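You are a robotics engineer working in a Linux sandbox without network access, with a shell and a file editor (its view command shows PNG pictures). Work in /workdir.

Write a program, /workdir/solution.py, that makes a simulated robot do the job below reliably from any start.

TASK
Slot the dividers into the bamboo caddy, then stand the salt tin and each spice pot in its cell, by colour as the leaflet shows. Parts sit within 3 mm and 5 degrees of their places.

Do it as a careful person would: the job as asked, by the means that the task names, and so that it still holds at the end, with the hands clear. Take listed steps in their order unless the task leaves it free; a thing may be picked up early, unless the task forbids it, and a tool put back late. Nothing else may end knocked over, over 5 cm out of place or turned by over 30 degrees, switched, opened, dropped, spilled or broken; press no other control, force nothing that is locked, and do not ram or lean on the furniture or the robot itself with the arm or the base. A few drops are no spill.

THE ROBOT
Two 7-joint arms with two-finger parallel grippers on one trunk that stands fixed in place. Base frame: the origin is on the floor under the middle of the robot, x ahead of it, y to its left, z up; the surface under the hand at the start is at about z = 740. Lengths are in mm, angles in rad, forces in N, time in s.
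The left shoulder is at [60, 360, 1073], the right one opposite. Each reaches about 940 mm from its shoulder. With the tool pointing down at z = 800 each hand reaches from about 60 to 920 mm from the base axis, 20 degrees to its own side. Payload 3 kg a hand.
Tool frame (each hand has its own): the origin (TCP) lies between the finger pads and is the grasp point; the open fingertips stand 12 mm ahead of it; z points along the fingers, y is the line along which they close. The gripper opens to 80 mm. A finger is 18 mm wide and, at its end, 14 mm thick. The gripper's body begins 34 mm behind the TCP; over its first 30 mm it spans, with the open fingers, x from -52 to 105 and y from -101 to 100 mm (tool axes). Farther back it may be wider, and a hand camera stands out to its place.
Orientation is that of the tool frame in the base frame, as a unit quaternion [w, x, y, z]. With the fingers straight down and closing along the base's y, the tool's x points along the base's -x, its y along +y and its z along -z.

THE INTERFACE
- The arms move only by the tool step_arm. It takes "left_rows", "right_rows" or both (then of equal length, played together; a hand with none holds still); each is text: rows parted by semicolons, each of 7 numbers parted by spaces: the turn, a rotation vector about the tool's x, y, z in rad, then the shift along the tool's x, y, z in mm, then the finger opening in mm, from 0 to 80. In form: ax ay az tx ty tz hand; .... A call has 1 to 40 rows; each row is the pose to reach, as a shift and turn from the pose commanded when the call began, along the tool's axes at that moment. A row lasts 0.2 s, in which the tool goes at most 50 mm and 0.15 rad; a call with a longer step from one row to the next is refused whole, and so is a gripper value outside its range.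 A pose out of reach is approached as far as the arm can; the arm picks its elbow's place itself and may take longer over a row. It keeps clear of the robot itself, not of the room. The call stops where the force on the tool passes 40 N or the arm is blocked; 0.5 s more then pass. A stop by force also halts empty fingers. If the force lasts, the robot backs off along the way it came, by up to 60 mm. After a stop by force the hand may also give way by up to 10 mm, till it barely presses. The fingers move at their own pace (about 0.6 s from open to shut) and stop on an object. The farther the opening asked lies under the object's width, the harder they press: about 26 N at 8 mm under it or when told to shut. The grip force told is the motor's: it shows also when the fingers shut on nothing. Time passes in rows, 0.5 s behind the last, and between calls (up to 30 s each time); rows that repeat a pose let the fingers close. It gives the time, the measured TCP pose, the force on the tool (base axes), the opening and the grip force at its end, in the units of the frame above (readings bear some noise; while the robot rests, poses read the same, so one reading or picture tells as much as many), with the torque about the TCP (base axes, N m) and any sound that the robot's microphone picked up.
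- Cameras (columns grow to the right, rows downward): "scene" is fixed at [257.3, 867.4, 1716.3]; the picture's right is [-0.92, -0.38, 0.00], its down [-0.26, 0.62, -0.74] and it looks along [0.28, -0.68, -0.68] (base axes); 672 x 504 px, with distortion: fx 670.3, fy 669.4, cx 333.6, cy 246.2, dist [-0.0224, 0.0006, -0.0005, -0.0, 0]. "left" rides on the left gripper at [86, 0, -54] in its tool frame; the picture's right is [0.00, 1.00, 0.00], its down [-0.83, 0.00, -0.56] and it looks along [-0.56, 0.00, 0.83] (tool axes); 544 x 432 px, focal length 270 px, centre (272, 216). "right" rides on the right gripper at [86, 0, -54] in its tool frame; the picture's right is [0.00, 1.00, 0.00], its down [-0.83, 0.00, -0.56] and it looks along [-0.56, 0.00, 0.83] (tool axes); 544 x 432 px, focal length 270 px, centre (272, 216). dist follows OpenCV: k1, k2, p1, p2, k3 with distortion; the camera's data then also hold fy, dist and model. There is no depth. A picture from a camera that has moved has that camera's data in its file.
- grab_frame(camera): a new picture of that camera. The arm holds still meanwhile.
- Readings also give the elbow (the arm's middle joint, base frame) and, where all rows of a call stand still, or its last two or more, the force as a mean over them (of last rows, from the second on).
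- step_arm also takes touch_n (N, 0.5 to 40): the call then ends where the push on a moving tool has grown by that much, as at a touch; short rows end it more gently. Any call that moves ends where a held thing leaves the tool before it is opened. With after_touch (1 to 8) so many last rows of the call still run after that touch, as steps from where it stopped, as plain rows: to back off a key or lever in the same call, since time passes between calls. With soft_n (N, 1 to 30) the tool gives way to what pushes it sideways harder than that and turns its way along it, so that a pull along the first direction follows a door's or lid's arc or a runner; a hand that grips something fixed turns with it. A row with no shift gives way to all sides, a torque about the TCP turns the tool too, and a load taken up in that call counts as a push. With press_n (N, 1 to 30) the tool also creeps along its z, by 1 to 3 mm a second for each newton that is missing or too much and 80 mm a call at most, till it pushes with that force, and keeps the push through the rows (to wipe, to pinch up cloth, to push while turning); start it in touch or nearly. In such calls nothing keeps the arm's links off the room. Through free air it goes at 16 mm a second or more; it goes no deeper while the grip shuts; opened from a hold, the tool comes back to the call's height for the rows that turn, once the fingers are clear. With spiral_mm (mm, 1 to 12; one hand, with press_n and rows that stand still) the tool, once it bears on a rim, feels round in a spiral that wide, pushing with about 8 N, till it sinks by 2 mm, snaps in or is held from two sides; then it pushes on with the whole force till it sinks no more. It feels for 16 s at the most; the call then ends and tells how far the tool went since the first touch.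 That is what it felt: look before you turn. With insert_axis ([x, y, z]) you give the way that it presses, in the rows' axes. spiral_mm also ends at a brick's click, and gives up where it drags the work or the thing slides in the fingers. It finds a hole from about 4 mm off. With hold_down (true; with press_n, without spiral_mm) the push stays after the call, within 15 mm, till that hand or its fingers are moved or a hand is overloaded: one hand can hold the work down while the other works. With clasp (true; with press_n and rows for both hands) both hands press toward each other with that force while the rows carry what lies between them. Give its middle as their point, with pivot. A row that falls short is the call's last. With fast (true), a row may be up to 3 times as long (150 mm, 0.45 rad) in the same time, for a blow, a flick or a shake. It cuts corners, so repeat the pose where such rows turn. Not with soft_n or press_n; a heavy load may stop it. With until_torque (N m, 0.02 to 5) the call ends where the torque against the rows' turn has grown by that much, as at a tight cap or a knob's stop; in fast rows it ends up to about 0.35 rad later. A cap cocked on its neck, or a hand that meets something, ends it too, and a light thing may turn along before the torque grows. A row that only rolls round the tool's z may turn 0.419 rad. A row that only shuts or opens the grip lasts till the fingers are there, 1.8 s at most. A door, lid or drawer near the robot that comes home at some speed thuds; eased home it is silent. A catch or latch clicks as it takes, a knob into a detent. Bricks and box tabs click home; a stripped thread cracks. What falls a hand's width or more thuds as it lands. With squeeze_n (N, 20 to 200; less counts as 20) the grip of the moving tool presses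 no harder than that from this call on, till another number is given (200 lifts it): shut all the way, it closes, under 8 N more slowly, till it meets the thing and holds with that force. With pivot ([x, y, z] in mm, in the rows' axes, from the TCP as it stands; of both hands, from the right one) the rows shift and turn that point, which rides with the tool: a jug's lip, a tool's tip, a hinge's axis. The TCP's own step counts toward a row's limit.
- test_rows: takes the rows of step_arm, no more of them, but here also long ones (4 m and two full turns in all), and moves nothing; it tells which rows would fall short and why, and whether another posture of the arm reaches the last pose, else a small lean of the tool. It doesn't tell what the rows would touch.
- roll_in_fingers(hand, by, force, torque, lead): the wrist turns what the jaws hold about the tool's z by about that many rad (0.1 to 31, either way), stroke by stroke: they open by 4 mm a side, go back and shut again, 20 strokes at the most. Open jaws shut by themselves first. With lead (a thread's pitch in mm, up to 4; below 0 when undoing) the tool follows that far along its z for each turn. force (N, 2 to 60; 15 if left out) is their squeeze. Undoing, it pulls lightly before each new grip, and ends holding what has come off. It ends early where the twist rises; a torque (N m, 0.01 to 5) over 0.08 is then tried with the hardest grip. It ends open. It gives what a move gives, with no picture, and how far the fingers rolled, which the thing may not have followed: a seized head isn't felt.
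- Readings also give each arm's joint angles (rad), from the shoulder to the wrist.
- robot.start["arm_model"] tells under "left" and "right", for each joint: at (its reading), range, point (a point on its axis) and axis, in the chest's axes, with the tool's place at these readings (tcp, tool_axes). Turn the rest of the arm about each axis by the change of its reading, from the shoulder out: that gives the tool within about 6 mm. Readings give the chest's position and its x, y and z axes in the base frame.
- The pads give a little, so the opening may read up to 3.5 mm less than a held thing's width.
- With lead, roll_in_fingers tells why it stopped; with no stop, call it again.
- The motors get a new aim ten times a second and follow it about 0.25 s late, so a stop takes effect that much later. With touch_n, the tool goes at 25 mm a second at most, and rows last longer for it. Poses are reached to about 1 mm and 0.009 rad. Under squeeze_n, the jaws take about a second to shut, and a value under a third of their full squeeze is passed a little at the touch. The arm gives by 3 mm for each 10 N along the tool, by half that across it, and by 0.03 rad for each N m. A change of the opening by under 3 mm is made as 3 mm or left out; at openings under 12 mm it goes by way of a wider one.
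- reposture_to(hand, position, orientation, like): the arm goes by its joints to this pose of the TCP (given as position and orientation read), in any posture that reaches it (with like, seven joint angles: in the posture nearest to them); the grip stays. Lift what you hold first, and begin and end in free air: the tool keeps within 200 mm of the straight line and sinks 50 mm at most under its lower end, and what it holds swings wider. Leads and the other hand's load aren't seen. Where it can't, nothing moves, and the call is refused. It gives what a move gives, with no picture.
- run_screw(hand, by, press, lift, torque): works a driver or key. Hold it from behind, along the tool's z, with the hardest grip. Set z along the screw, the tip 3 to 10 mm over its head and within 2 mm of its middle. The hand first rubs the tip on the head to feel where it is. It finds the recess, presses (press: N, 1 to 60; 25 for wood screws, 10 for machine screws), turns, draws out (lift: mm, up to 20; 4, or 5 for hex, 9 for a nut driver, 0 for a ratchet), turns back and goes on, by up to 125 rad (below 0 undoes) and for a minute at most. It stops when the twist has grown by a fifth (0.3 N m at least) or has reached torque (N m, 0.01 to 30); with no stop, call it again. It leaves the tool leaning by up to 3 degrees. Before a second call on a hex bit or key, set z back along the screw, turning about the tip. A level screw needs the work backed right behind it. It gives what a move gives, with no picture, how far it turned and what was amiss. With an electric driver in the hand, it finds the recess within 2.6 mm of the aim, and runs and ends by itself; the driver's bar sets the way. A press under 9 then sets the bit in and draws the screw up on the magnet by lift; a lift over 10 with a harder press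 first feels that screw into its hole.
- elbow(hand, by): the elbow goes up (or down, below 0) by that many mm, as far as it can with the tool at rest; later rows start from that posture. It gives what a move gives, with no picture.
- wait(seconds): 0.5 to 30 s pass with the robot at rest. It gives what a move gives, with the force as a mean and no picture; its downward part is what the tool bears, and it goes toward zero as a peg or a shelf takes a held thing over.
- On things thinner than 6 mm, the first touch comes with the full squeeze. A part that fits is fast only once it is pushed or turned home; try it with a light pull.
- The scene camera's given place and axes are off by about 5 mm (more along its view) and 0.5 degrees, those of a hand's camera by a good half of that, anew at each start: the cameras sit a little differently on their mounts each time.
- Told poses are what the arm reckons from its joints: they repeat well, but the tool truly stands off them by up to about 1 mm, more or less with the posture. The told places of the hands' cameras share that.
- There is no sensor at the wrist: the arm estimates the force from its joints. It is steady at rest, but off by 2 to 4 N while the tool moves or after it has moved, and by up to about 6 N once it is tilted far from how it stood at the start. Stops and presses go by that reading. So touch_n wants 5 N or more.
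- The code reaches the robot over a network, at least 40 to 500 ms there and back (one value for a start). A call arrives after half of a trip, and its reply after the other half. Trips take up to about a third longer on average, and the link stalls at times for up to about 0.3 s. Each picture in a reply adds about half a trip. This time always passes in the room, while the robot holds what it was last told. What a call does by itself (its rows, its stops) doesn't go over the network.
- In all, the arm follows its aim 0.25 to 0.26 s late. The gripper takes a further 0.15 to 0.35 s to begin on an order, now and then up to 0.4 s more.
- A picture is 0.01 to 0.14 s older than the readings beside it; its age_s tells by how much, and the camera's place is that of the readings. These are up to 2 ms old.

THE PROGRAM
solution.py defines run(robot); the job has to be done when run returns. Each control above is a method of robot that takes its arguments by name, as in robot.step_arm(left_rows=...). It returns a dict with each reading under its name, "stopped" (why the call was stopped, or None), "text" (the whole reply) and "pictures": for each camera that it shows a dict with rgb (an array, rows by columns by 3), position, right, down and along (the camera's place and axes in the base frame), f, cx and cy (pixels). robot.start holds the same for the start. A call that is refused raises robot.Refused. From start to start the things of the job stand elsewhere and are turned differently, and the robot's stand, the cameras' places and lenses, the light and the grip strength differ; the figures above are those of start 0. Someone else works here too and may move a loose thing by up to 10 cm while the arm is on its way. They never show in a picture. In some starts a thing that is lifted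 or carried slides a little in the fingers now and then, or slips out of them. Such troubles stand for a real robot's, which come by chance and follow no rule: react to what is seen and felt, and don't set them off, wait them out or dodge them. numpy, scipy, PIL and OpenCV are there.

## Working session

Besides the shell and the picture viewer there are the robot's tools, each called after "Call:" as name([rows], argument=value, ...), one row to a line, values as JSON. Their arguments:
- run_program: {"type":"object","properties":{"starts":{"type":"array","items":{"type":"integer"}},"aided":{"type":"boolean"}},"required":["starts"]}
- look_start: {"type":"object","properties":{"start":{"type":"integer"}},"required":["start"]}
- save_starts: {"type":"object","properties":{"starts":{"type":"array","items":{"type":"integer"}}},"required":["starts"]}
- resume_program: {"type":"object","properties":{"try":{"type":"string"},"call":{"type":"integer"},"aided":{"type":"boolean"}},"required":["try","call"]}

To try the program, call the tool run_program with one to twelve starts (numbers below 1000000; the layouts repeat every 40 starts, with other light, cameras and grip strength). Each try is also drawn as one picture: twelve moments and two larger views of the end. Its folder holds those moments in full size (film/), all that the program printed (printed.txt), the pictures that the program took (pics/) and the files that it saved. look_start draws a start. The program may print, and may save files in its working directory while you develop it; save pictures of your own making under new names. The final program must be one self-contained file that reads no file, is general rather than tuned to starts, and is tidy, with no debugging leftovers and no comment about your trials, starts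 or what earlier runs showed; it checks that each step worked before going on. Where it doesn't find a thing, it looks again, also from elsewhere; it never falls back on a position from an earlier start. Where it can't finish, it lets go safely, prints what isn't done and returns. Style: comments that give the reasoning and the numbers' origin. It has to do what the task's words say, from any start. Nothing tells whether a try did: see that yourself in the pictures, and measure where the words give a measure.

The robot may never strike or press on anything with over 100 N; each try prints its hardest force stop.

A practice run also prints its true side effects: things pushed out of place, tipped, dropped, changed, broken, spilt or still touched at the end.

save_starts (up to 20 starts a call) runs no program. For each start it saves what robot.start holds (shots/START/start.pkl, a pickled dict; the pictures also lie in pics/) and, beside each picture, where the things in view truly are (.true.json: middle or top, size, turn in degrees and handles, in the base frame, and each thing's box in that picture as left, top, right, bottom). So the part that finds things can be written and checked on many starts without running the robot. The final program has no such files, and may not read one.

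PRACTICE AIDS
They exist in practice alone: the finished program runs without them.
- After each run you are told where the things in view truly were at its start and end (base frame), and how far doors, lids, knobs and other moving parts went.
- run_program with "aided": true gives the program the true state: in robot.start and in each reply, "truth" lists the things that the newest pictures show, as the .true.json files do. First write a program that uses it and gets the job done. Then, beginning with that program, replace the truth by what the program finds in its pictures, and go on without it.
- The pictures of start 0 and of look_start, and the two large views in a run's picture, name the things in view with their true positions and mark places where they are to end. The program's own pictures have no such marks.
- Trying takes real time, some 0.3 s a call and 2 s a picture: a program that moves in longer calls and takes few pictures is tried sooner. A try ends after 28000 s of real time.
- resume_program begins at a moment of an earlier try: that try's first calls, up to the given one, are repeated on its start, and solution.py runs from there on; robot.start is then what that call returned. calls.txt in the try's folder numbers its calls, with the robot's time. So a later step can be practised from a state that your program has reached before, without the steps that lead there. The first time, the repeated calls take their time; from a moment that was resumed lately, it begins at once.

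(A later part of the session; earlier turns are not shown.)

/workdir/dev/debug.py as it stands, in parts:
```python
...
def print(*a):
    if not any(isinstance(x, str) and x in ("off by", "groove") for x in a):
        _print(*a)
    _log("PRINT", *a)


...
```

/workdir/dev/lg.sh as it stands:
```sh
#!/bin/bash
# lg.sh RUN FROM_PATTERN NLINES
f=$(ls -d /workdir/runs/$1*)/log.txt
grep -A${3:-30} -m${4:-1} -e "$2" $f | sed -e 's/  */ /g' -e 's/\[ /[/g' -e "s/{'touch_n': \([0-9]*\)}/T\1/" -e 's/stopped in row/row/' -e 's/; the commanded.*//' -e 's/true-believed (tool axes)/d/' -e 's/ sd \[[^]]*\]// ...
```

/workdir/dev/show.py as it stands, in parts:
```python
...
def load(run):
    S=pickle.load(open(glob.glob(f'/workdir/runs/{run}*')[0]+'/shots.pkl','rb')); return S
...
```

View /workdir/pics/m.png

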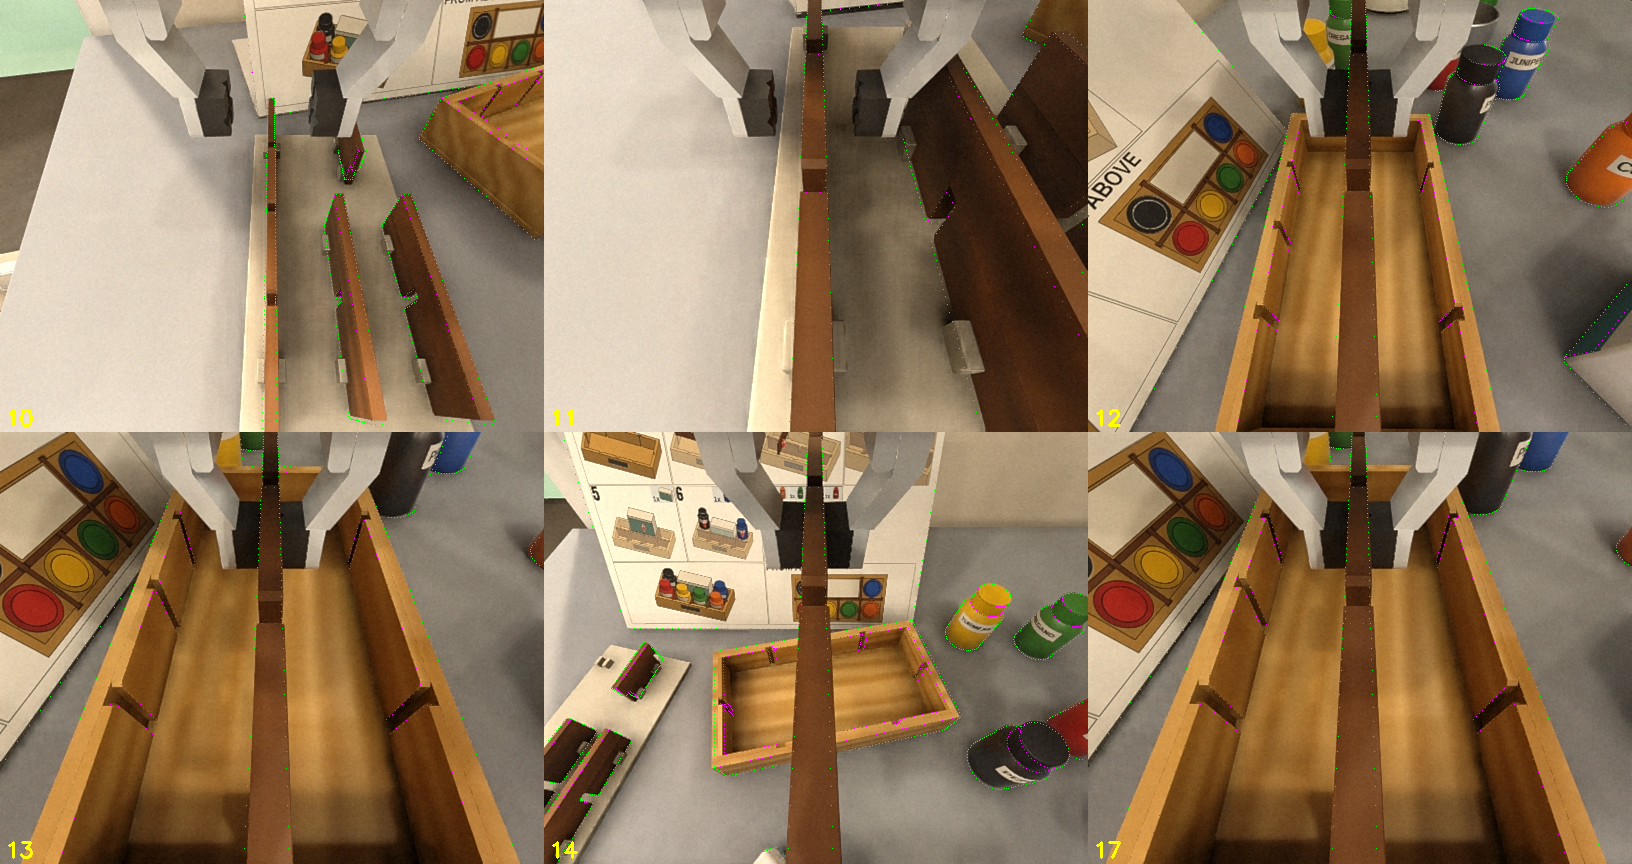

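```bash
cd /workdir && for s in 0 1 2 3; do echo == $s; grep -h "held.*believed" runs/009_start$s/log.txt | sed -e 's/.*PIC //' -e 's/ [a-z]* held//' -e 's/true-believed (tool axes)//' -e 's/  */ /g' -e 's/ divider//; s/ pot//; s/\([0-9]\.[0-9]\)[0-9]/\1/g' | tr '\n' ';'; echo; done; W=200 dev/lg.sh 009_start0 "^PICK black" 12 2 | grep -v "fit\|^--"; python - <<'EOF'
import pickle
S=pickle.load(open('/workdir/runs/009_start0/shots.pkl','rb'))
last=None
for i,s in enumerate(S):
    for t in s['truth']:
        if 'pepper' in t['name'] and (t['centre'],t['tilt'])!=last: last=(t['centre'],t['tilt']); print(i,s['call'],last,t['yaw'])
EOF
```

```text
== 0
12 long: [-0.1 0.2 -0.5] tilt 0;13 long: [-0.2 -0.0 -0.8 ] tilt 0;17 cross: [-0.2 -0.3 -0.1] tilt 0;18 cross: [-0.6 -0.2 -0.6] tilt 0;22 cross: [ 0.1 -1.0 -0.9] tilt 0;23 cross: [ 0.5 -0.8 -0.7] tilt 0;33 short: [-0.2 0.2 -0.7] tilt 0;34 short: [-0.0 -0.1 -0.6] tilt 0;38 sea salt tin: [-0.3 0.3 -0.2] tilt 1;39 sea salt tin: [-0.4 0.0 -0.4] tilt 0;60 juniper: [ 0.3 -0.7 -1.8] tilt 1;61 juniper: [ 0.6 -0.7 -1.1] tilt 1;65 paprika: [-0.0 -0.5 -2.0] tilt 1;66 paprika: [-0.2 0.1 -0.9] tilt 0;70 turmeric: [-0.6 -0.1 -1.3] tilt 0;71 turmeric: [-0.0 -0.1 -0.6] tilt 0;75 oregano: [ 0.1 0.1 -1.4] tilt 0;76 oregano: [ 0.0 0.6 -0.8] tilt 0;80 cumin: [ 0.1 -0.4 -1. ] tilt 1;81 cumin: [-0.3 -0.2 -0.9] tilt 1;
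== 1
12 long: [ 1.1 0.1 -1.2] tilt 0;13 long: [ 1.4 0.3 -1.4] tilt 0;14 long: [ 2.1 -0.0 -0.0] tilt 5;15 long: [ 2.2 -0.4 -0.2] tilt 5;16 long: [ 2.7 -0.1 -0.1] tilt 5;17 long: [2.2 0.4 0.1] tilt 5;18 long: [3.3 0.4 0.9] tilt 9;19 long: [3.5 0.3 0.6] tilt 9;20 long: [3.8 0.5 0.5] tilt 9;21 long: [ 3.9 -0.0 0.5] tilt 9;22 long: [ 3.6 -0.1 0.8] tilt 10;23 long: [3.8 0.4 0.2] tilt 10;
== 2
12 long: [-4.4 -0.3 -1.1] tilt 0;13 long: [-4.0 0.0 -1.0] tilt 0;14 long: [-4.2 -1.0 -6.8] tilt 10;15 long: [-6.1 0.0 -6.4 ] tilt 9;16 long: [-5.5 0.0 -7.0] tilt 10;17 long: [-5.6 -0.0 -7.4 ] tilt 9;18 long: [-4.9 -0.9 -6.8] tilt 9;19 long: [-5.7 -0.1 -6.8] tilt 10;20 long: [-5.7 -0.5 -6.8] tilt 9;21 long: [-6.0 -0.1 -6.9] tilt 9;22 long: [-4.4 -0.8 -7.5] tilt 10;23 long: [-5.8 -0.3 -7.1] tilt 10;
== 3
12 long: [-13.2 0.1 -0.0] tilt 0;13 long: [-13.2 0.8 -0.5] tilt 0;14 long: [-15.7 0.7 1.5] tilt 10;15 long: [-15.7 0.6 1.7] tilt 10;16 long: [-15.9 0.1 2.1] tilt 10;17 long: [-15.8 0.3 1.7] tilt 10;18 long: [-15.1 -0.0 2.1] tilt 10;19 long: [-15.6 0.2 1.5] tilt 10;20 long: [-15.2 0.2 2.3 ] tilt 10;21 long: [-15.1 0.3 2.3 ] tilt 10;22 long: [-16.1 0.5 1.5] tilt 10;23 long: [-16.0 0.0 2.0] tilt 10;24 long: [-15.5 0.1 1.7] tilt 10;25 long: [-15.2 0.5 1.5] tilt 11;28 cross: [-55.0 -2.8 143.8] tilt 0;33 cross: [ 0.1 0.0 -0.8] tilt 0;34 cross: [-0.4 0.0 -1.1 ] tilt 0;35 cross: [-0.5 0.4 -0.8] tilt 20;36 cross: [-0.1 0.7 -0.1] tilt 20;37 cross: [-0.0 0.1 -0.9] tilt 0;38 cross: [-0.2 -0.1 -0.6] tilt 0;39 cross: [-0.4 0.5 -0.7 ] tilt 20;40 cross: [ 0.0 0.4 -0.7] tilt 20;41 cross: [-0.1 0.5 -0.6 ] tilt 21;42 cross: [-0.2 0.1 -0.2] tilt 20;45 cross: [ -5.2 -0.1 133.0] tilt 0;54 cross: [ 0.5 0.0 -0.0] tilt 0;55 cross: [ 0.0 -0.0 -0.7] tilt 0;60 short: [ 1.6 -0.1 0.0] tilt 1;61 short: [ 0.7 0.6 -0.3] tilt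 0;65 sea salt tin: [-0.3 0.6 0.8] tilt 1;66 sea salt tin: [ 0.1 -0.1 0.4] tilt 0;70 pepper: [ 1.3 -0.0 -0.9 ] tilt 0;71 pepper: [ 1.1 0.7 -0.7] tilt 0;75 juniper: [ 0.8 -0.0 -0.5] tilt 1;76 juniper: [0.7 0.6 0.2] tilt 0;80 paprika: [ 0.9 0.0 -0.0] tilt 1;81 paprika: [ 1.3 0.0 -0.1] tilt 1;85 turmeric: [ 0.5 0.3 -0.7] tilt 1;86 turmeric: [ 0.3 -0.1 -0.1] tilt 0;110 cumin: [-0.1 0.4 -1.2] tilt 1;111 cumin: [-0.4 0.2 0.2] tilt 0;
PICK black pot left 
 #120 t231.5 l n10 last[-0.006 0 0.099 -190 -169 -1.91 62] [595.2, -202.2, 874.1] w 61.8 F [0.0, 0.3, 0.5] 
 #121 PIC 41 left 
TROUBLE in pick : the black pot is not where it was
TROUBLE in bring : the black pot is not where it was
PRINT the black pot is not where it was
RECOVER
 #122 t232.7 l n2 last[-0 -0 0 0 -0.001 -0.223 62] [595.5, -201.9, 874.0] w 61.8 F [0.1, 0.4, 0.5] 
LOOK_AGAIN 
 #123 t235.9 l n12 last[-0.004 -0.008 -1.09 23.6 -44 -132 80] [552.0, -179.5, 1006.1] w 79.8 F [-0.2, -1.1, 0.0] 
 #124 PIC 42 left 
PICK black pot left 
 #127 t242.2 l n5 last[-0.001 0.005 -0.472 -46.9 -1.09 132 62] [595.9, -200.2, 874.3] w 61.8 F [-0.2, 0.6, 1.0] 
 #128 PIC 44 left 
 #129 t243.5 l n2 last[-0.001 -0.004 -0.007 -1.08 0.303 -0.003 62] [596.3, -201.1, 873.8] w 61.8 F [-0.8, 0.7, 0.9] 
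 #130 t246.2 l n11 last[-0 -0 0 -0.307 0.15 54.1 62] T7 [596.6, -201.7, 820.6] w 61.8 F [-1.4, -0.1, 2.1] 
 #131 PIC 45 left 
 #132 t248.4 l n2 last[-0 0 -0 -0 0 0 0] [596.8, -201.3, 819.6] w 37.1 F [-0.2, -0.1, 1.3] 
PUT left
 #133 t249.9 l n15 last[0.003 -0.001 -0.095 294 140 -124 0] [596.6, -202.1, 941.3] w 0.0 F [-0.4, 0.2, 1.5] STOP row 5 (left hand): the held thing left the tool
0 2 ([597.0, -201.0, 783.0], 0) -146.0
46 136 ([635.0, -243.0, 765.0], 90) -137.0
```

```bash
cd /workdir && ls . parts dev runs && wc -l parts/*.py dev/debug.py && cat parts/10_geometry.py parts/20_parts.py
```

```text
.:
build.sh
dev
parts
pics
runs
shots
solution.py
start0
tab.py

dev:
base.py
colours.py
debug.py
e1.py
e2.py
e3.py
leaf.pkl
lg.sh
mont.py
show.py
t1.py
t2.py
t3.py
t4.log
t4.py
t5.py
t6.py
t7.py
vis.py

parts:
10_geometry.py
20_parts.py
30_vision.py
35_search.py
40_arm.py
50_plan.py
60_job.py

runs:
002_start1
004_start0
005_start0
006_start0
007_start0
008_start0
008_start1
008_start2
008_start3
008_start4
008_start5
009_start0
009_start1
009_start2
009_start3
  149 parts/10_geometry.py
   97 parts/20_parts.py
  249 parts/30_vision.py
  121 parts/35_search.py
  101 parts/40_arm.py
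  112 parts/50_plan.py
  334 parts/60_job.py
  126 dev/debug.py
 1289 total
import functools
import itertools

import cv2
import numpy as np
from scipy.ndimage import gaussian_filter1d
from scipy.spatial import ConvexHull
from scipy.spatial.transform import Rotation

TABLE_Z = 740.0      # the work surface, from the robot's description
HANDS = ("left", "right")


# ----------------------------------------------------------------------------
# Poses (4 x 4 matrices) and shapes
# ----------------------------------------------------------------------------

def pose(shift=(0, 0, 0), turn=(0, 0, 0)):
    """A pose from a shift and a rotation vector."""
    matrix = np.eye(4)
    matrix[:3, :3] = cv2.Rodrigues(np.array(turn, float))[0]
    matrix[:3, 3] = shift
    return matrix


def on_table(x, y, yaw=0.0):
    return pose((x, y, TABLE_Z), (0, 0, yaw))


def inverse(matrix):
    return np.linalg.inv(matrix)


def apply(matrix, points):
    return np.asarray(points, float) @ matrix[:3, :3].T + matrix[:3, 3]


def twist(matrix):
    """Shift and rotation vector of a pose, as six numbers."""
    return np.r_[matrix[:3, 3], Rotation.from_matrix(matrix[:3, :3]).as_rotvec()]


def shifted(matrix, shift):
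    """The same pose, moved along the base axes."""
    return pose(shift) @ matrix


def at_height(matrix, z):
    return shifted(matrix, (0, 0, z - matrix[2, 3]))


def yaw_of(matrix):
    return np.arctan2(matrix[1, 0], matrix[0, 0])


def lean_of(matrix):
    """The angle between a pose's z axis and the vertical."""
    return np.arccos(np.clip(matrix[2, 2], -1, 1))


def wrap(angle):
    return (angle + np.pi) % (2 * np.pi) - np.pi


def unit(vectors):
    return vectors / np.maximum(np.linalg.norm(vectors, axis=-1, keepdims=True), 1e-9)


def box(xs, ys, zs):
    return np.array(list(itertools.product(xs, ys, zs)), float)


def lathe(profile, sides=48):
    """The corners of a body of revolution; the profile lists (radius, height)."""
    angles = np.arange(sides) * 2 * np.pi / sides
    return np.array([(r * np.cos(a), r * np.sin(a), z) for r, z in profile for a in angles])


def rounded_box(length, width, radius, levels):
    """The corners of an upright box with round edges; the levels list (inset, height)."""
    return np.array([(sx * (length / 2 - radius + (radius - inset) * np.cos(a)),
                      sy * (width / 2 - radius + (radius - inset) * np.sin(a)), z)
                     for inset, z in levels for sx in (-1, 1) for sy in (-1, 1)
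                     for a in np.linspace(0, np.pi / 2, 5)])


def plank(x0, x1, z0, z1, half, lead_ins=()):
    """An upright board along x. The lead-ins name corners (x, z) that are chamfered."""
    outline = []
    for x, z in itertools.product((x0, x1), (z0, z1)):
        if (x, z) in lead_ins:
            outline += [(x + LEAD_IN * np.sign(x0 + x1 - 2 * x), z), (x, z + LEAD_IN * np.sign(z0 + z1 - 2 * z))]
        else:
            outline.append((x, z))
    return np.array([(x, y, z) for x, z in outline for y in (-half, half)], float)


class Shape:
    """A rigid thing made of convex pieces, with points along its edges to fit pictures to."""

    def __init__(self, pieces, spacing=4.0):
        hulls = [ConvexHull(piece) for piece in pieces]
        self.pieces, self.corners = pieces, np.vstack(pieces)
        self.planes = [np.unique(hull.equations.round(6), axis=0) for hull in hulls]
        self.centre = (self.corners.min(0) + self.corners.max(0)) / 2
        self.size = np.ptp(self.corners, axis=0)
        self.radius = np.linalg.norm(self.corners - self.centre, axis=1).max()
        rows = []
        for index, hull in enumerate(hulls):
            edges = np.array(list(self._edge_points(hull, spacing)))
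            # Where two pieces meet there is a seam or a hollow corner, and no clean edge.
            for other, planes in enumerate(self.planes):
                if other != index:
                    edges = edges[(edges[:, 0] @ planes[:, :3].T + planes[:, 3]).max(1) > 0.05]
            rows.append(edges)
        self.points, self.tangents, self.face_a, self.face_b = np.vstack(rows).transpose(1, 0, 2)
        self.sharp = (self.face_a * self.face_b).sum(1) < 0.3

    @staticmethod
    def _edge_points(hull, spacing):
        for face, neighbours in enumerate(hull.neighbors):
            for corner, other in enumerate(neighbours):
                a, b = hull.equations[face, :3], hull.equations[other, :3]
                if other > face and a @ b < 0.9999:
                    start, end = hull.points[np.delete(hull.simplices[face], corner)]
                    count = max(1, round(np.linalg.norm(end - start) / spacing))
                    for k in range(count):
                        yield start + (end - start) * (k + 0.5) / count, unit(end - start), a, b

    def hides(self, eye, points, margin):
        """Which points this shape, grown by the margin, hides from the eye (all in its frame)."""
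        rays = points - eye
        along = np.clip(rays @ (self.centre - eye) / (rays * rays).sum(1), 0, 1)
        near = np.linalg.norm(eye + along[:, None] * rays - self.centre, axis=1) < self.radius + margin + 1
        hidden = np.zeros(len(points), bool)
        if near.any():
            for planes in self.planes:
                height = planes[:, :3] @ eye + planes[:, 3] - margin
                rate = rays[near] @ planes[:, :3].T
                cross = -height / np.where(np.abs(rate) < 1e-9, 1e-9, rate)
                enter = np.where(rate < -1e-9, cross, 0).max(1)
                hidden[near] |= enter < np.where(rate < -1e-9, 1, np.minimum(cross, 1)).min(1)
        return hidden

    def gap(self, points):
        """A lower bound of each point's distance from the shape (in its frame); below 0 inside."""
        return np.min([(points @ planes[:, :3].T + planes[:, 3]).max(1) for planes in self.planes], axis=0)


# ----------------------------------------------------------------------------
# The parts. All sizes were measured from close pictures; each part's origin
# lies in the middle of its underside, with x along its length.
# ----------------------------------------------------------------------------

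SLOT = 7.0           # width of grooves and notches; the dividers are 6 thick
LEAD_IN = 1.5        # chamfer at the mouths of the slots and at the dividers' lower corners
FLOOR, RIM = 6.0, 46.0     # of the caddy, over its underside
HOLDER_FLOOR = 8.0


def caddy_pieces():
    """Outer walls 6 thick, lined with 4 mm boards that leave the grooves open between them.

    Seen from the front (the side with the plate and three grooves), x runs right and y back.
    """
    pieces = [box((-121, 121), (-61, 61), (0, FLOOR))]
    pieces += [box((-127, 127), (s * 61, s * 67), (0, RIM)) for s in (-1, 1)]
    pieces += [box((s * 121, s * 127), (-61, 61), (0, RIM)) for s in (-1, 1)]
    for yaw, offset, half, grooves in ((0, 59, 121, (-60, 60)), (0, -59, 121, (-60, 0, 60)),
                                       (np.pi / 2, 119, 57, (0,)), (np.pi / 2, -119, 57, (0,))):
        ends = [-half] + [groove + s * SLOT / 2 for groove in grooves for s in (-1, 1)] + [half]
        for x0, x1 in zip(ends[::2], ends[1::2]):
            liner = plank(x0, x1, FLOOR, RIM, 2, [(x, RIM) for x in (x0, x1) if abs(x) != half])
            pieces.append(apply(pose(turn=(0, 0, yaw)) @ pose((0, offset, 0)), liner))
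    return pieces


def divider_pieces(length, lower_notches=(), upper_notches=()):
    """A board 6 thick and 40 high, with notches to half its height at the given x."""
    pieces = []
    for z0, z1, edge, notches in ((0, 20, 0, lower_notches), (20, 40, 40, upper_notches)):
        ends = [-length / 2] + [notch + s * SLOT / 2 for notch in notches for s in (-1, 1)] + [length / 2]
        for x0, x1 in zip(ends[::2], ends[1::2]):
            if x1 > x0:
                pieces.append(plank(x0, x1, z0, z1, 3, [(x, edge) for x in (x0, x1) if edge == 0 or abs(x) < length / 2]))
    return pieces


def finger_pieces(opening):
    """The pads, and the shanks that slant outward from them, in the tool's frame."""
    pad = box((-9, 9), (0, 14), (-6, 12))
    shank = np.vstack([box((-9, 9), (6, 14), (-6,)), box((-11, 11), (14, 27), (-24, -45))])
    return [(piece + (0, opening / 2, 0)) * (1, s, 1) for s in (-1, 1) for piece in (pad, shank)]


@functools.cache
def fingers_shape(opening):
    return Shape(finger_pieces(opening), 30)


@functools.cache
def hand_shape(opening):
    """All of the gripper: fingers, body, the block on its back, camera with its stay, wrist."""
    return Shape(finger_pieces(opening) + [
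        box((-30, 30), (-101, 101), (-34, -115)), box((-52, -30), (-19, 19), (-43, -85)),
        np.vstack([box((72, 110), (-16, 16), (-56, -72)), box((84, 98), (-16, 16), (-42,)), box((30,), (-8, 8), (-98,))]),
        lathe([(60, -115), (60, -270)], 8)], 8)


class Kind:
    """A sort of part: its exact shape, a plain one for keeping clear of it, and how to hold it."""

    def __init__(self, pieces, hull=None, turns=(0, np.pi), spacing=4.0, width=6.0, tip_depth=22.0, grip_spots=(0,)):
        self.shape = Shape(pieces, spacing)
        corners = self.shape.corners
        self.hull = Shape(hull or [box(*zip(corners.min(0), corners.max(0)))], 8)
        self.height = self.shape.size[2]
        self.turns = turns                 # the turns about z that leave it the same
        self.width = width                 # between the fingers
        self.tip_depth = tip_depth         # how far the fingertips reach down from its top
        self.grip_spots = grip_spots       # where along x the fingers may take it


CADDY = Kind(caddy_pieces(), hull=caddy_pieces()[:1] + [
    piece for s in (-1, 1) for piece in (box((-127, 127), (s * 57, s * 67), (0, RIM)), box((s * 117, s * 127), (-57, 57), (0, RIM)))])
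# The grip spots keep the fingers off the upper notches, and inside the cells once the divider is home.
LONG = Kind(divider_pieces(241, upper_notches=(-60, 0, 60)), spacing=2.5, grip_spots=(-15, 15, -30, 30, -45, 45, -76, 76))
CROSS = Kind(divider_pieces(121, lower_notches=(0,)), spacing=2.5, grip_spots=(-22, 22, -32, 32))
SHORT = Kind(divider_pieces(63.5, lower_notches=(28.75,)), turns=(0,), spacing=2.0, grip_spots=(-1, -7, 5))   # +x end: a tab
DIVIDERS = (LONG, CROSS, SHORT)
# A pot is held by its cap, 18 high: between the bodies of pots in their cells no finger fits.
POT_PROFILES = ([(23, 0), (25, 2), (25, 58), (18.5, 68)], [(19, 68), (19, 86)])
POT = Kind([lathe(profile) for profile in POT_PROFILES], [lathe(profile, 16) for profile in POT_PROFILES],
           turns=tuple(np.radians(range(0, 360, 15))), width=38, tip_depth=17)
TIN = Kind([rounded_box(108, 48, 4, [(2, 0), (0, 2), (0, 72)]),
            rounded_box(109, 49, 5, [(0.5, 72), (0, 73), (0, 80), (2, 82)])]
           + [box((-50, 50), (s * 24, s * 24.2), (2, 29)) for s in (-1, 1)],         # its teal bands
           width=49, tip_depth=26, grip_spots=(0, -15, 15))

# The leaflet is a sheet of 420 x 300 that leans back by 30 degrees on a foot 193 deep;
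# its origin is under the middle of its lower edge.
SHEET = pose((0, 0, 5), (-np.pi / 6, 0, 0))
SHEET_CORNERS = apply(SHEET, box((-210, 210), (0, 1), (0, 300)))
LEAFLET = Kind([SHEET_CORNERS], [np.vstack([SHEET_CORNERS, box((-210, 210), (0, 193), (0,))])], turns=(0,), spacing=8)
```

```bash
cd /workdir && cat parts/30_vision.py parts/35_search.py
```

```text
# ----------------------------------------------------------------------------
# Pictures
# ----------------------------------------------------------------------------

def ramp(values, zero, one):
    return np.clip((values - zero) / (one - zero), 0, 1)


# Each colour as soft bounds on hue (degrees), saturation and brightness, all taken after
# dividing by the grey of the table, which removes a camera's colour cast and exposure.
def hue_band(h, low, high, soft=1.5):
    return ramp(h, low - soft, low + soft) * ramp(h, high + soft, high - soft)


COLOURS = {
    "red": lambda h, s, v: hue_band(h, -15, 13) * ramp(s, 0.4, 0.55) * ramp(v, 0.3, 0.45),
    "orange": lambda h, s, v: hue_band(h, 14, 30.5) * ramp(s, 0.58, 0.72) * ramp(v, 0.55, 0.8),
    "yellow": lambda h, s, v: hue_band(h, 40.5, 62) * ramp(s, 0.55, 0.7),
    "green": lambda h, s, v: hue_band(h, 75, 140) * ramp(s, 0.22, 0.35),
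    "blue": lambda h, s, v: hue_band(h, 205, 245) * ramp(s, 0.28, 0.42),
    "teal": lambda h, s, v: hue_band(h, 160, 203) * ramp(s, 0.25, 0.4),
    "black": lambda h, s, v: ramp(v, 0.62, 0.46) * ramp(s * np.minimum(v * 4, 1), 0.42, 0.3),
    "white": lambda h, s, v: ramp(v, 1.05, 1.25) * ramp(s, 0.28, 0.18),
    "pale": lambda h, s, v: ramp(v, 1.12, 1.32) * ramp(s, 0.24, 0.15),
    "wood": lambda h, s, v: hue_band(h, 10, 62) * ramp(s, 0.25, 0.4),
    "bamboo": lambda h, s, v: hue_band(h, 29.5, 42) * ramp(s, 0.33, 0.47),
    "walnut": lambda h, s, v: hue_band(h, 5, 31) * ramp(s, 0.3, 0.44) * ramp(s * v, 0.85, 0.7),
}


class Camera:
    """What is known of a camera beyond what its pictures tell: its true seat and its grey."""

    def __init__(self, told_seat=None):
        self.told_seat = told_seat    # hand cameras: the told pose in the tool's frame
        self.error = np.eye(4)        # the true pose in the frame of the told one
        self.grey = None


class Picture:
    def __init__(self, data, camera, opening=None):
        self.data, self.camera = data, camera
        self.told = told_pose(data)
        self.rgb = np.asarray(data["rgb"], np.float32)
        self.tool = self.told @ inverse(camera.told_seat)
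        self.blockers = [(fingers_shape(round(opening)), self.tool)]
        camera.grey = self._table_grey()
        self.hsv = cv2.cvtColor(cv2.GaussianBlur(self.rgb, (0, 0), 0.7) / camera.grey, cv2.COLOR_RGB2HSV)
        self.hsv[..., 0] = (self.hsv[..., 0] + 40) % 360 - 40     # keeps the reds in one piece
        self._masks = {}

    @property
    def eye(self):
        return self.told @ self.camera.error

    def project(self, points):
        """Pixels of points in the base frame, and whether they fall into the picture."""
        local = apply(inverse(self.eye), points)
        plane = local[..., :2] / np.maximum(local[..., 2:], 1)
        pixels = plane * self.data["f"] + (self.data["cx"] - 0.5, self.data["cy"] - 0.5)
        inside = (local[..., 2] > 10) & (pixels > 3).all(-1) & (pixels < np.array(self.rgb.shape[1::-1]) - 4).all(-1)
        return pixels, inside

    def _table_grey(self):
        """The colour of the table: the most common tint among the nearly grey spots on it."""
        grid = box(np.arange(330, 900, 6), np.arange(-450, 520, 6), [TABLE_Z])
        pixels, inside = self.project(grid)
        for shape, place in self.blockers:
            inside[inside] = ~shape.hides(apply(inverse(place), self.eye[:3, 3]), apply(inverse(place), grid[inside]), 5)
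        spots = sample(cv2.blur(self.rgb, (3, 3)), pixels[inside]) + 1 if inside.any() else np.ones((0, 3))
        tint = spots / spots.mean(1, keepdims=True)
        known = self.camera.grey
        guess = np.array([1.04, 1.0, 0.96]) if known is None else known / known.mean()
        for width in (0.16, 0.07, 0.05)[known is not None:]:
            close = (np.abs(tint - guess).max(1) < width) & (spots.mean(1) > 45)
            if close.sum() < 150:
                return np.float32(guess * 130) if known is None else known
            guess = np.median(tint[close], axis=0)
        return np.float32(guess * np.median(spots[close].mean(1)))

    def mask(self, colour):
        if colour not in self._masks:
            self._masks[colour] = np.float32(COLOURS[colour](*np.moveaxis(self.hsv, 2, 0)))
        return self._masks[colour]

    def uncovered(self, others):
        """A map of the pixels that neither the fingers nor the given (shape, pose) pairs cover."""
        free = np.ones(self.rgb.shape[:2], np.float32)
        for margin, group in ((14, self.blockers), (2, others)):
            for shape, place in group:
                for piece in shape.pieces:
                    corners = apply(place, piece)
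                    corners = corners[apply(inverse(self.eye), corners)[:, 2] > 5]
                    if len(corners):
                        outline = cv2.convexHull(np.int32(np.round(np.clip(self.project(corners)[0], -9000, 9000))))
                        cv2.fillConvexPoly(free, outline, 0)
                        cv2.polylines(free, [outline], True, 0, 2 * margin)
        return free

    def edges(self, shape, place, others):
        """The shape's edge points that should show here: points, pixels, outward normals
        in the picture, and whether each lies on the outline."""
        eye = apply(inverse(place), self.eye[:3, 3])
        rays = unit(eye - shape.points)
        a, b = (rays * shape.face_a).sum(1), (rays * shape.face_b).sum(1)
        outline = (a > 0) != (b > 0)
        keep = np.flatnonzero(outline | (shape.sharp & (a > 0) & (b > 0)))
        keep = keep[self.project(apply(place, shape.points[keep]))[1]]
        keep = keep[~shape.hides(eye, shape.points[keep], -0.15)]
        for other, where in others + self.blockers:
            into = inverse(where) @ place
            keep = keep[~other.hides(apply(into, eye), apply(into, shape.points[keep]), 2.0)]
        points = shape.points[keep]
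        pixels = self.project(apply(place, points))[0]
        along = unit(self.project(apply(place, points + 0.1 * shape.tangents[keep]))[0] - pixels)
        normals = along[:, ::-1] * (1, -1)
        beside = points + unit(shape.face_a + shape.face_b)[keep]
        outward = self.project(apply(place, beside))[0] - pixels
        normals *= np.where((normals * outward).sum(1) < 0, -1, 1)[:, None]
        return points, pixels, normals, outline[keep] & ~shape.hides(eye, eye + 4 * (beside - eye), -0.15)

    def colour_steps(self, pixels, normals, reach, colour):
        """How far along each normal the colour ends, and how clearly (0 to 1)."""
        steps = np.arange(-reach - 4, reach + 4.5)
        profile = sample(self.mask(colour), pixels[:, None] + steps[:, None] * normals[:, None])
        drop = -gaussian_filter1d(profile, 1.5, axis=1, order=1, mode="nearest") * 3.8
        offsets, heights = best_peaks(drop, steps, reach)
        return offsets, ramp(heights, 0.25, 0.7)

    def contrast_steps(self, pixels, normals, reach):
        """The same for any change of colour or brightness, to a fraction of a pixel."""
        steps = np.arange(-reach - 3, reach + 3.25, 0.5)
        line = pixels[:, None] + steps[:, None] * normals[:, None]
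        side = (normals[:, ::-1] * (1, -1))[:, None]
        profile = sum(sample(self.rgb, line + k * side) for k in (-1.2, 0, 1.2)) / 3
        slope = gaussian_filter1d(profile, 1.6, axis=1, order=1, mode="nearest") * 2
        offsets, heights = best_peaks(np.linalg.norm(slope, axis=2), steps, reach)
        return offsets, ramp(heights, 3, 12)      # grey levels a pixel; the grain gives about 2


def told_pose(data):
    matrix = pose(data["position"])
    matrix[:3, :3] = Rotation.from_matrix(np.array([data["right"], data["down"], data["along"]]).T).as_matrix()
    return matrix


def sample(image, pixels):
    """The image's values at pixels of any array shape, interpolated."""
    flat = np.float32(pixels).reshape(-1, 2)
    rows = np.pad(flat, ((0, 1024 - len(flat) % 1024), (0, 0))).reshape(-1, 1024, 2)
    values = cv2.remap(image, rows, None, cv2.INTER_LINEAR, borderMode=cv2.BORDER_REPLICATE)
    return values.reshape(-1, *image.shape[2:])[:len(flat)].reshape(*pixels.shape[:-1], *image.shape[2:])


def best_peaks(curves, steps, reach):
    """Place and height of each curve's best peak within reach; near ones are preferred."""
    left, middle, right = curves[:, :-2], curves[:, 1:-1], curves[:, 2:]
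    at = steps[1:-1]
    merit = middle * ((middle >= left) & (middle > right) & (np.abs(at) <= reach)) * np.exp(-(at / reach) ** 2)
    rows, best = np.arange(len(curves)), merit.argmax(1)
    a, b, c = left[rows, best], middle[rows, best], right[rows, best]
    part = np.clip(0.5 * (a - c) / np.minimum(a - 2 * b + c, -1e-6), -0.5, 0.5)
    return at[best] + part * (steps[1] - steps[0]), b * (merit[rows, best] > 0)


# Spreads (mm, rad) of a pose about its first guess, along and about x, y, z.
STANDING = (30, 30, 0.4, 0.002, 0.002, 0.3)
ARM_SLACK = np.array([0.4, 0.4, 0.4, 0.001, 0.001, 0.001])     # the told pose against the true one
SEAT_SPREAD = np.array([3, 3, 3, 0.006, 0.006, 0.006])        # a hand camera on its mount


class Fit:
    """A fitted pose, the share of the expected edges that were found there, and their number."""

    def __init__(self, place, support, count, spread):
        self.place, self.support, self.count, self.spread = place, support, count, spread

    @property
    def expected(self):
        return self.count / max(self.support, 1e-3)


def fit(shape, colour, guess, pictures, others=(), spread=STANDING, frame=None, doubt=6.0, calibrate=False):
    """Fit a shape's pose to the edges in pictures, beginning at a guess that is off by about doubt mm.

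    The first rounds follow the outline of the shape's colour, which cannot be mistaken from
    afar; the last ones follow the exact edges. The spread holds in the given frame (else the
    shape's own). Each picture's pose has some slack, and with calibrate the camera's seat is
    fitted too.
    """
    frame = guess if frame is None else frame
    inside_frame = inverse(frame) @ guess
    camera, seat = pictures[0].camera, pictures[0].camera.error
    slack = ARM_SLACK * (1 if len(pictures) > 1 else 1e-3)
    weights = np.concatenate([spread, SEAT_SPREAD * (1 if calibrate else 1e-4), np.tile(slack, len(pictures))]) ** -2.0
    state = np.zeros((len(pictures) + 2, 6))
    told = [picture.told for picture in pictures]
    rounds = [(doubt * k, True) for k in (1.5, 1, 0.6, 0.4) if doubt * k > 1.2] + [(0, False)] * 4
    for number, (wide, by_colour) in enumerate(rounds):
        moved = frame @ pose(state[0, :3], state[0, 3:])
        place = moved @ inside_frame
        blocks, errors, clarity, scales = [], [], [], []
        for index, picture in enumerate(pictures):
            points, pixels, normals, outline = picture.edges(shape, place, list(others))
            if by_colour and colour:
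                points, pixels, normals = points[outline], pixels[outline], normals[outline]
            if len(points) == 0:
                continue
            local = apply(inverse(picture.eye) @ place, points)
            reach = np.ceil(np.clip(wide * picture.data["f"] / np.median(local[:, 2]), 3, 40))
            if by_colour and colour:
                offsets, clear = picture.colour_steps(pixels, normals, reach, colour)
            else:
                reach = 2 if number >= len(rounds) - 2 else reach
                offsets, clear = picture.contrast_steps(pixels, normals, reach)
            # How the pixel moves along its normal as the point moves in the camera's frame.
            pull = np.c_[normals, -(normals * local[:, :2]).sum(1) / local[:, 2]] * picture.data["f"] / local[:, 2:]
            in_frame = pull @ (inverse(picture.eye) @ moved)[:3, :3]
            block = np.zeros((len(points), len(state), 6))
            block[:, 0] = np.c_[in_frame, np.cross(apply(inside_frame, points), in_frame)]
            block[:, 1] = block[:, index + 2] = -np.c_[pull, np.cross(local, pull)]
            blocks.append(block.reshape(len(points), -1))
            errors.append(offsets)
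            clarity.append(clear)
            scales.append(np.full(len(points), reach / 4))
        if not blocks:
            result = Fit(guess, 0.0, 0, np.array(spread, float))
            break
        jacobian, errors, clarity, scales = (np.concatenate(x) for x in (blocks, errors, clarity, scales))
        step = np.zeros(state.size)
        for _ in range(4):
            # Neighbouring points share their errors, so each counts as if twice as noisy.
            trust = clarity / (1 + ((errors - jacobian @ step) / scales) ** 2) ** 1.5 / (2 * scales) ** 2
            normal = (jacobian.T * trust) @ jacobian + np.diag(weights)
            step = np.linalg.solve(normal, jacobian.T @ (trust * errors) - weights * state.ravel())
        state += step.reshape(state.shape)
        camera.error = seat @ pose(state[1, :3], state[1, 3:])
        for picture, original, shift in zip(pictures, told, state[2:]):
            picture.told = original @ pose(shift[:3], shift[3:])
        found = (np.abs(errors - jacobian @ step) < 1.0) & (clarity > 0.1)
        result = Fit(frame @ pose(state[0, :3], state[0, 3:]) @ inside_frame, found.mean(), int(found.sum()),
                     np.sqrt(np.diag(np.linalg.inv(normal))[:6]))
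    for picture, original in zip(pictures, told):
        picture.told = original
    if not calibrate:
        camera.error = seat
    return result


# ----------------------------------------------------------------------------
# Searching the table
# ----------------------------------------------------------------------------

WORK_AREA = ((300, 1010), (-520, 580))     # what the hands can reach of the table


def spots(colour, points, facing=(0, 0, 0), wanted=True):
    """Points of a thing where a colour should (or should not) show when seen from the facing side."""
    return colour, np.asarray(points, float), np.broadcast_to(np.asarray(facing, float), np.shape(points)), wanted


def surround(colour, corners, margin=7.0):
    """Spots just outside a thing: beyond its top on the far side, before its foot on the near side."""
    angles = np.arange(16) * np.pi / 8
    outward = np.c_[np.cos(angles), np.sin(angles), np.zeros(16)]
    low, high = corners.min(0), corners.max(0)
    rim = np.clip((low + high) / 2 + outward * (high - low) * 0.6, low, high)
    outward = unit(np.isclose(rim, high) * (1.0, 1.0, 0) - np.isclose(rim, low) * (1.0, 1.0, 0) + 0.01 * outward)
    rim += margin * outward
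    return [spots(colour, rim * (1, 1, 0) + (0, 0, z), side * outward, False) for z, side in ((high[2], -1), (low[2], 1))]


@functools.cache
def signature(kind, colour, rest):
    """The spots by which a thing is known when it rests in the given way."""
    shape, resting = kind.shape, rest_pose(kind, rest)
    if kind is LEAFLET:
        facing = -SHEET[:3, 1]
        paper = np.vstack([box(np.linspace(-195, 195, 7), (0,), (8, 93, 181)), box((-190, 15, 190), (0,), (30, 60))])
        wood = np.vstack([box(np.linspace(40, 162, 5), (0,), (13, 45, 77)), [(-140, 0, 36), (-85, 0, 24), (-160, 0, 220), (-135, 0, 215)]])
        beside = np.vstack([box((-222, 222), (0,), (10, 40, 70)), box(np.linspace(-195, 195, 7), (0,), (-18,))])
        return [spots("white", apply(SHEET, paper), facing), spots("wood", apply(SHEET, wood), facing),
                spots("white", apply(SHEET, beside), facing, False)]
    if kind is TIN:
        # Only its sunlit top face is sure to be whiter than the table; the bands tell it from paper.
        corners = apply(resting, shape.corners)
        low, high = corners.min(0) + 6, corners.max(0) - 6
        top = box(np.linspace(low[0], high[0], 5), np.linspace(low[1], high[1], 3), (high[2] + 6,))
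        bands = [spots("teal", apply(resting, box((-42, -15, 15, 42), (s * 24,), (9, 22))), s * resting[:3, 1] - (0, 0, 0.2)) for s in (-1, 1)]
        return [spots("pale", top)] + bands + surround("pale", corners)[:1]
    inner = shape.centre + (np.random.default_rng(0).random((4000, 3)) - 0.5) * shape.size
    inner = inner[shape.gap(inner) < (-2 if kind is not POT else -4)][:48]
    return [spots(colour, apply(resting, inner))] + surround(colour, apply(resting, shape.corners))


def rest_pose(kind, rest):
    """A thing's pose over the table's spot (0, 0) when it stands, stands in the holder or lies."""
    if rest in ("standing", "racked"):
        return pose((0, 0, HOLDER_FLOOR if rest == "racked" else 0))
    turned = pose(turn={"lying": (np.pi / 2, 0, 0), "lying over": (-np.pi / 2, 0, 0), "on end": (0, np.pi / 2, 0),
                        "upside down": (np.pi, 0, 0)}[rest])
    corners = apply(turned, kind.shape.corners)
    return shifted(turned, -np.r_[(corners.min(0) + corners.max(0))[:2] / 2, corners[:, 2].min()])


def shares(marks, places, pictures, free):
    """For each place (x, y, yaw): how many spots show their colour and how many are in view,
    first of the unwanted spots, then of the wanted ones."""
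    cos, sin = np.cos(places[:, 2:]), np.sin(places[:, 2:])

    def turned(vectors):
        x, y, z = vectors.T
        return np.stack([cos * x - sin * y, sin * x + cos * y, 0 * cos + z], axis=-1)

    hits, counts = np.zeros((2, 2, len(places)))
    for colour, points, facing, wanted in marks:
        world = turned(points) + np.c_[places[:, :2], np.full(len(places), TABLE_Z)][:, None]
        facing = turned(facing)
        for picture, unexplained in zip(pictures, free):
            pixels, seen = picture.project(world)
            seen = (seen & ((facing * (picture.eye[:3, 3] - world)).sum(-1) >= 0)) * sample(unexplained, pixels)
            hits[int(wanted)] += (seen * sample(picture.mask(colour), pixels)).sum(1)
            counts[int(wanted)] += seen.sum(1)
    return hits, counts


def likeness(marks, places, pictures, free):
    """The share of wanted spots that show their colour, less that of the unwanted ones."""
    hits, counts = shares(marks, places, pictures, free)
    # The added counts keep a place that is hardly in view from scoring by luck.
    return hits[1] / (counts[1] + 8) - (hits[0] + 0.5) / (counts[0] + 2)


def search(kind, colour, pictures, others, rests=("standing",), area=WORK_AREA):
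    """Find a thing in pictures; what the other (shape, pose) pairs cover is left out.

    A grid of places is scored by colour, and the best few are fitted. Gives a Fit or None.
    """
    free = [picture.uncovered(others) for picture in pictures]
    step = 5.0 if kind in DIVIDERS else 7.0 if kind in (POT, TIN) else 14.0
    grid = box(np.arange(*area[0], step), np.arange(*area[1], step), (0,))
    best, best_merit = None, 0.0
    for rest in rests:
        marks, resting = signature(kind, colour, rest), rest_pose(kind, rest)
        if kind is LEAFLET:       # it faces the robot from the far side of the table
            cells, yaws = grid[grid[:, 0] > 700], np.radians(np.arange(-114, -65, 4))
        else:                     # keep the cells whose middle shows the colour, then try all turns there
            heart = marks[0][1].mean(0) if kind is TIN else apply(resting, kind.shape.centre)
            cells = grid[shares([spots(marks[0][0], [heart])], grid, pictures, free)[0][1] > 0.5]
            half_turn = kind.turns != (0,) and rest in ("standing", "racked")
            yaws = [0.0] if kind is POT and half_turn else np.arange(0, np.pi * (1 if half_turn else 2), 1.4 * step / kind.shape.radius)
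        if len(cells) == 0:
            continue
        places = np.array([(x, y, yaw) for x, y, _ in cells for yaw in yaws])
        scores = np.concatenate([likeness(marks, part, pictures, free) for part in np.array_split(places, len(places) // 2000 + 1)])
        for _ in range(3):
            x, y, yaw = places[scores.argmax()]
            if scores.max() < max(0.3, 0.8 * best_merit):
                break
            scores[np.hypot(places[:, 0] - x, places[:, 1] - y) < 25] = 0
            frame = on_table(x, y, yaw)
            found = fit(kind.shape, "wood" if kind is CADDY else colour, frame @ resting, pictures, others, frame=frame, doubt=step)
            frame = found.place @ inverse(resting)
            found.likeness = likeness(marks, np.array([(*frame[:2, 3], yaw_of(frame))]), pictures, free)[0]
            found.rest = rest
            if found.likeness * found.support > best_merit:
                best, best_merit = found, found.likeness * found.support
    return best
```

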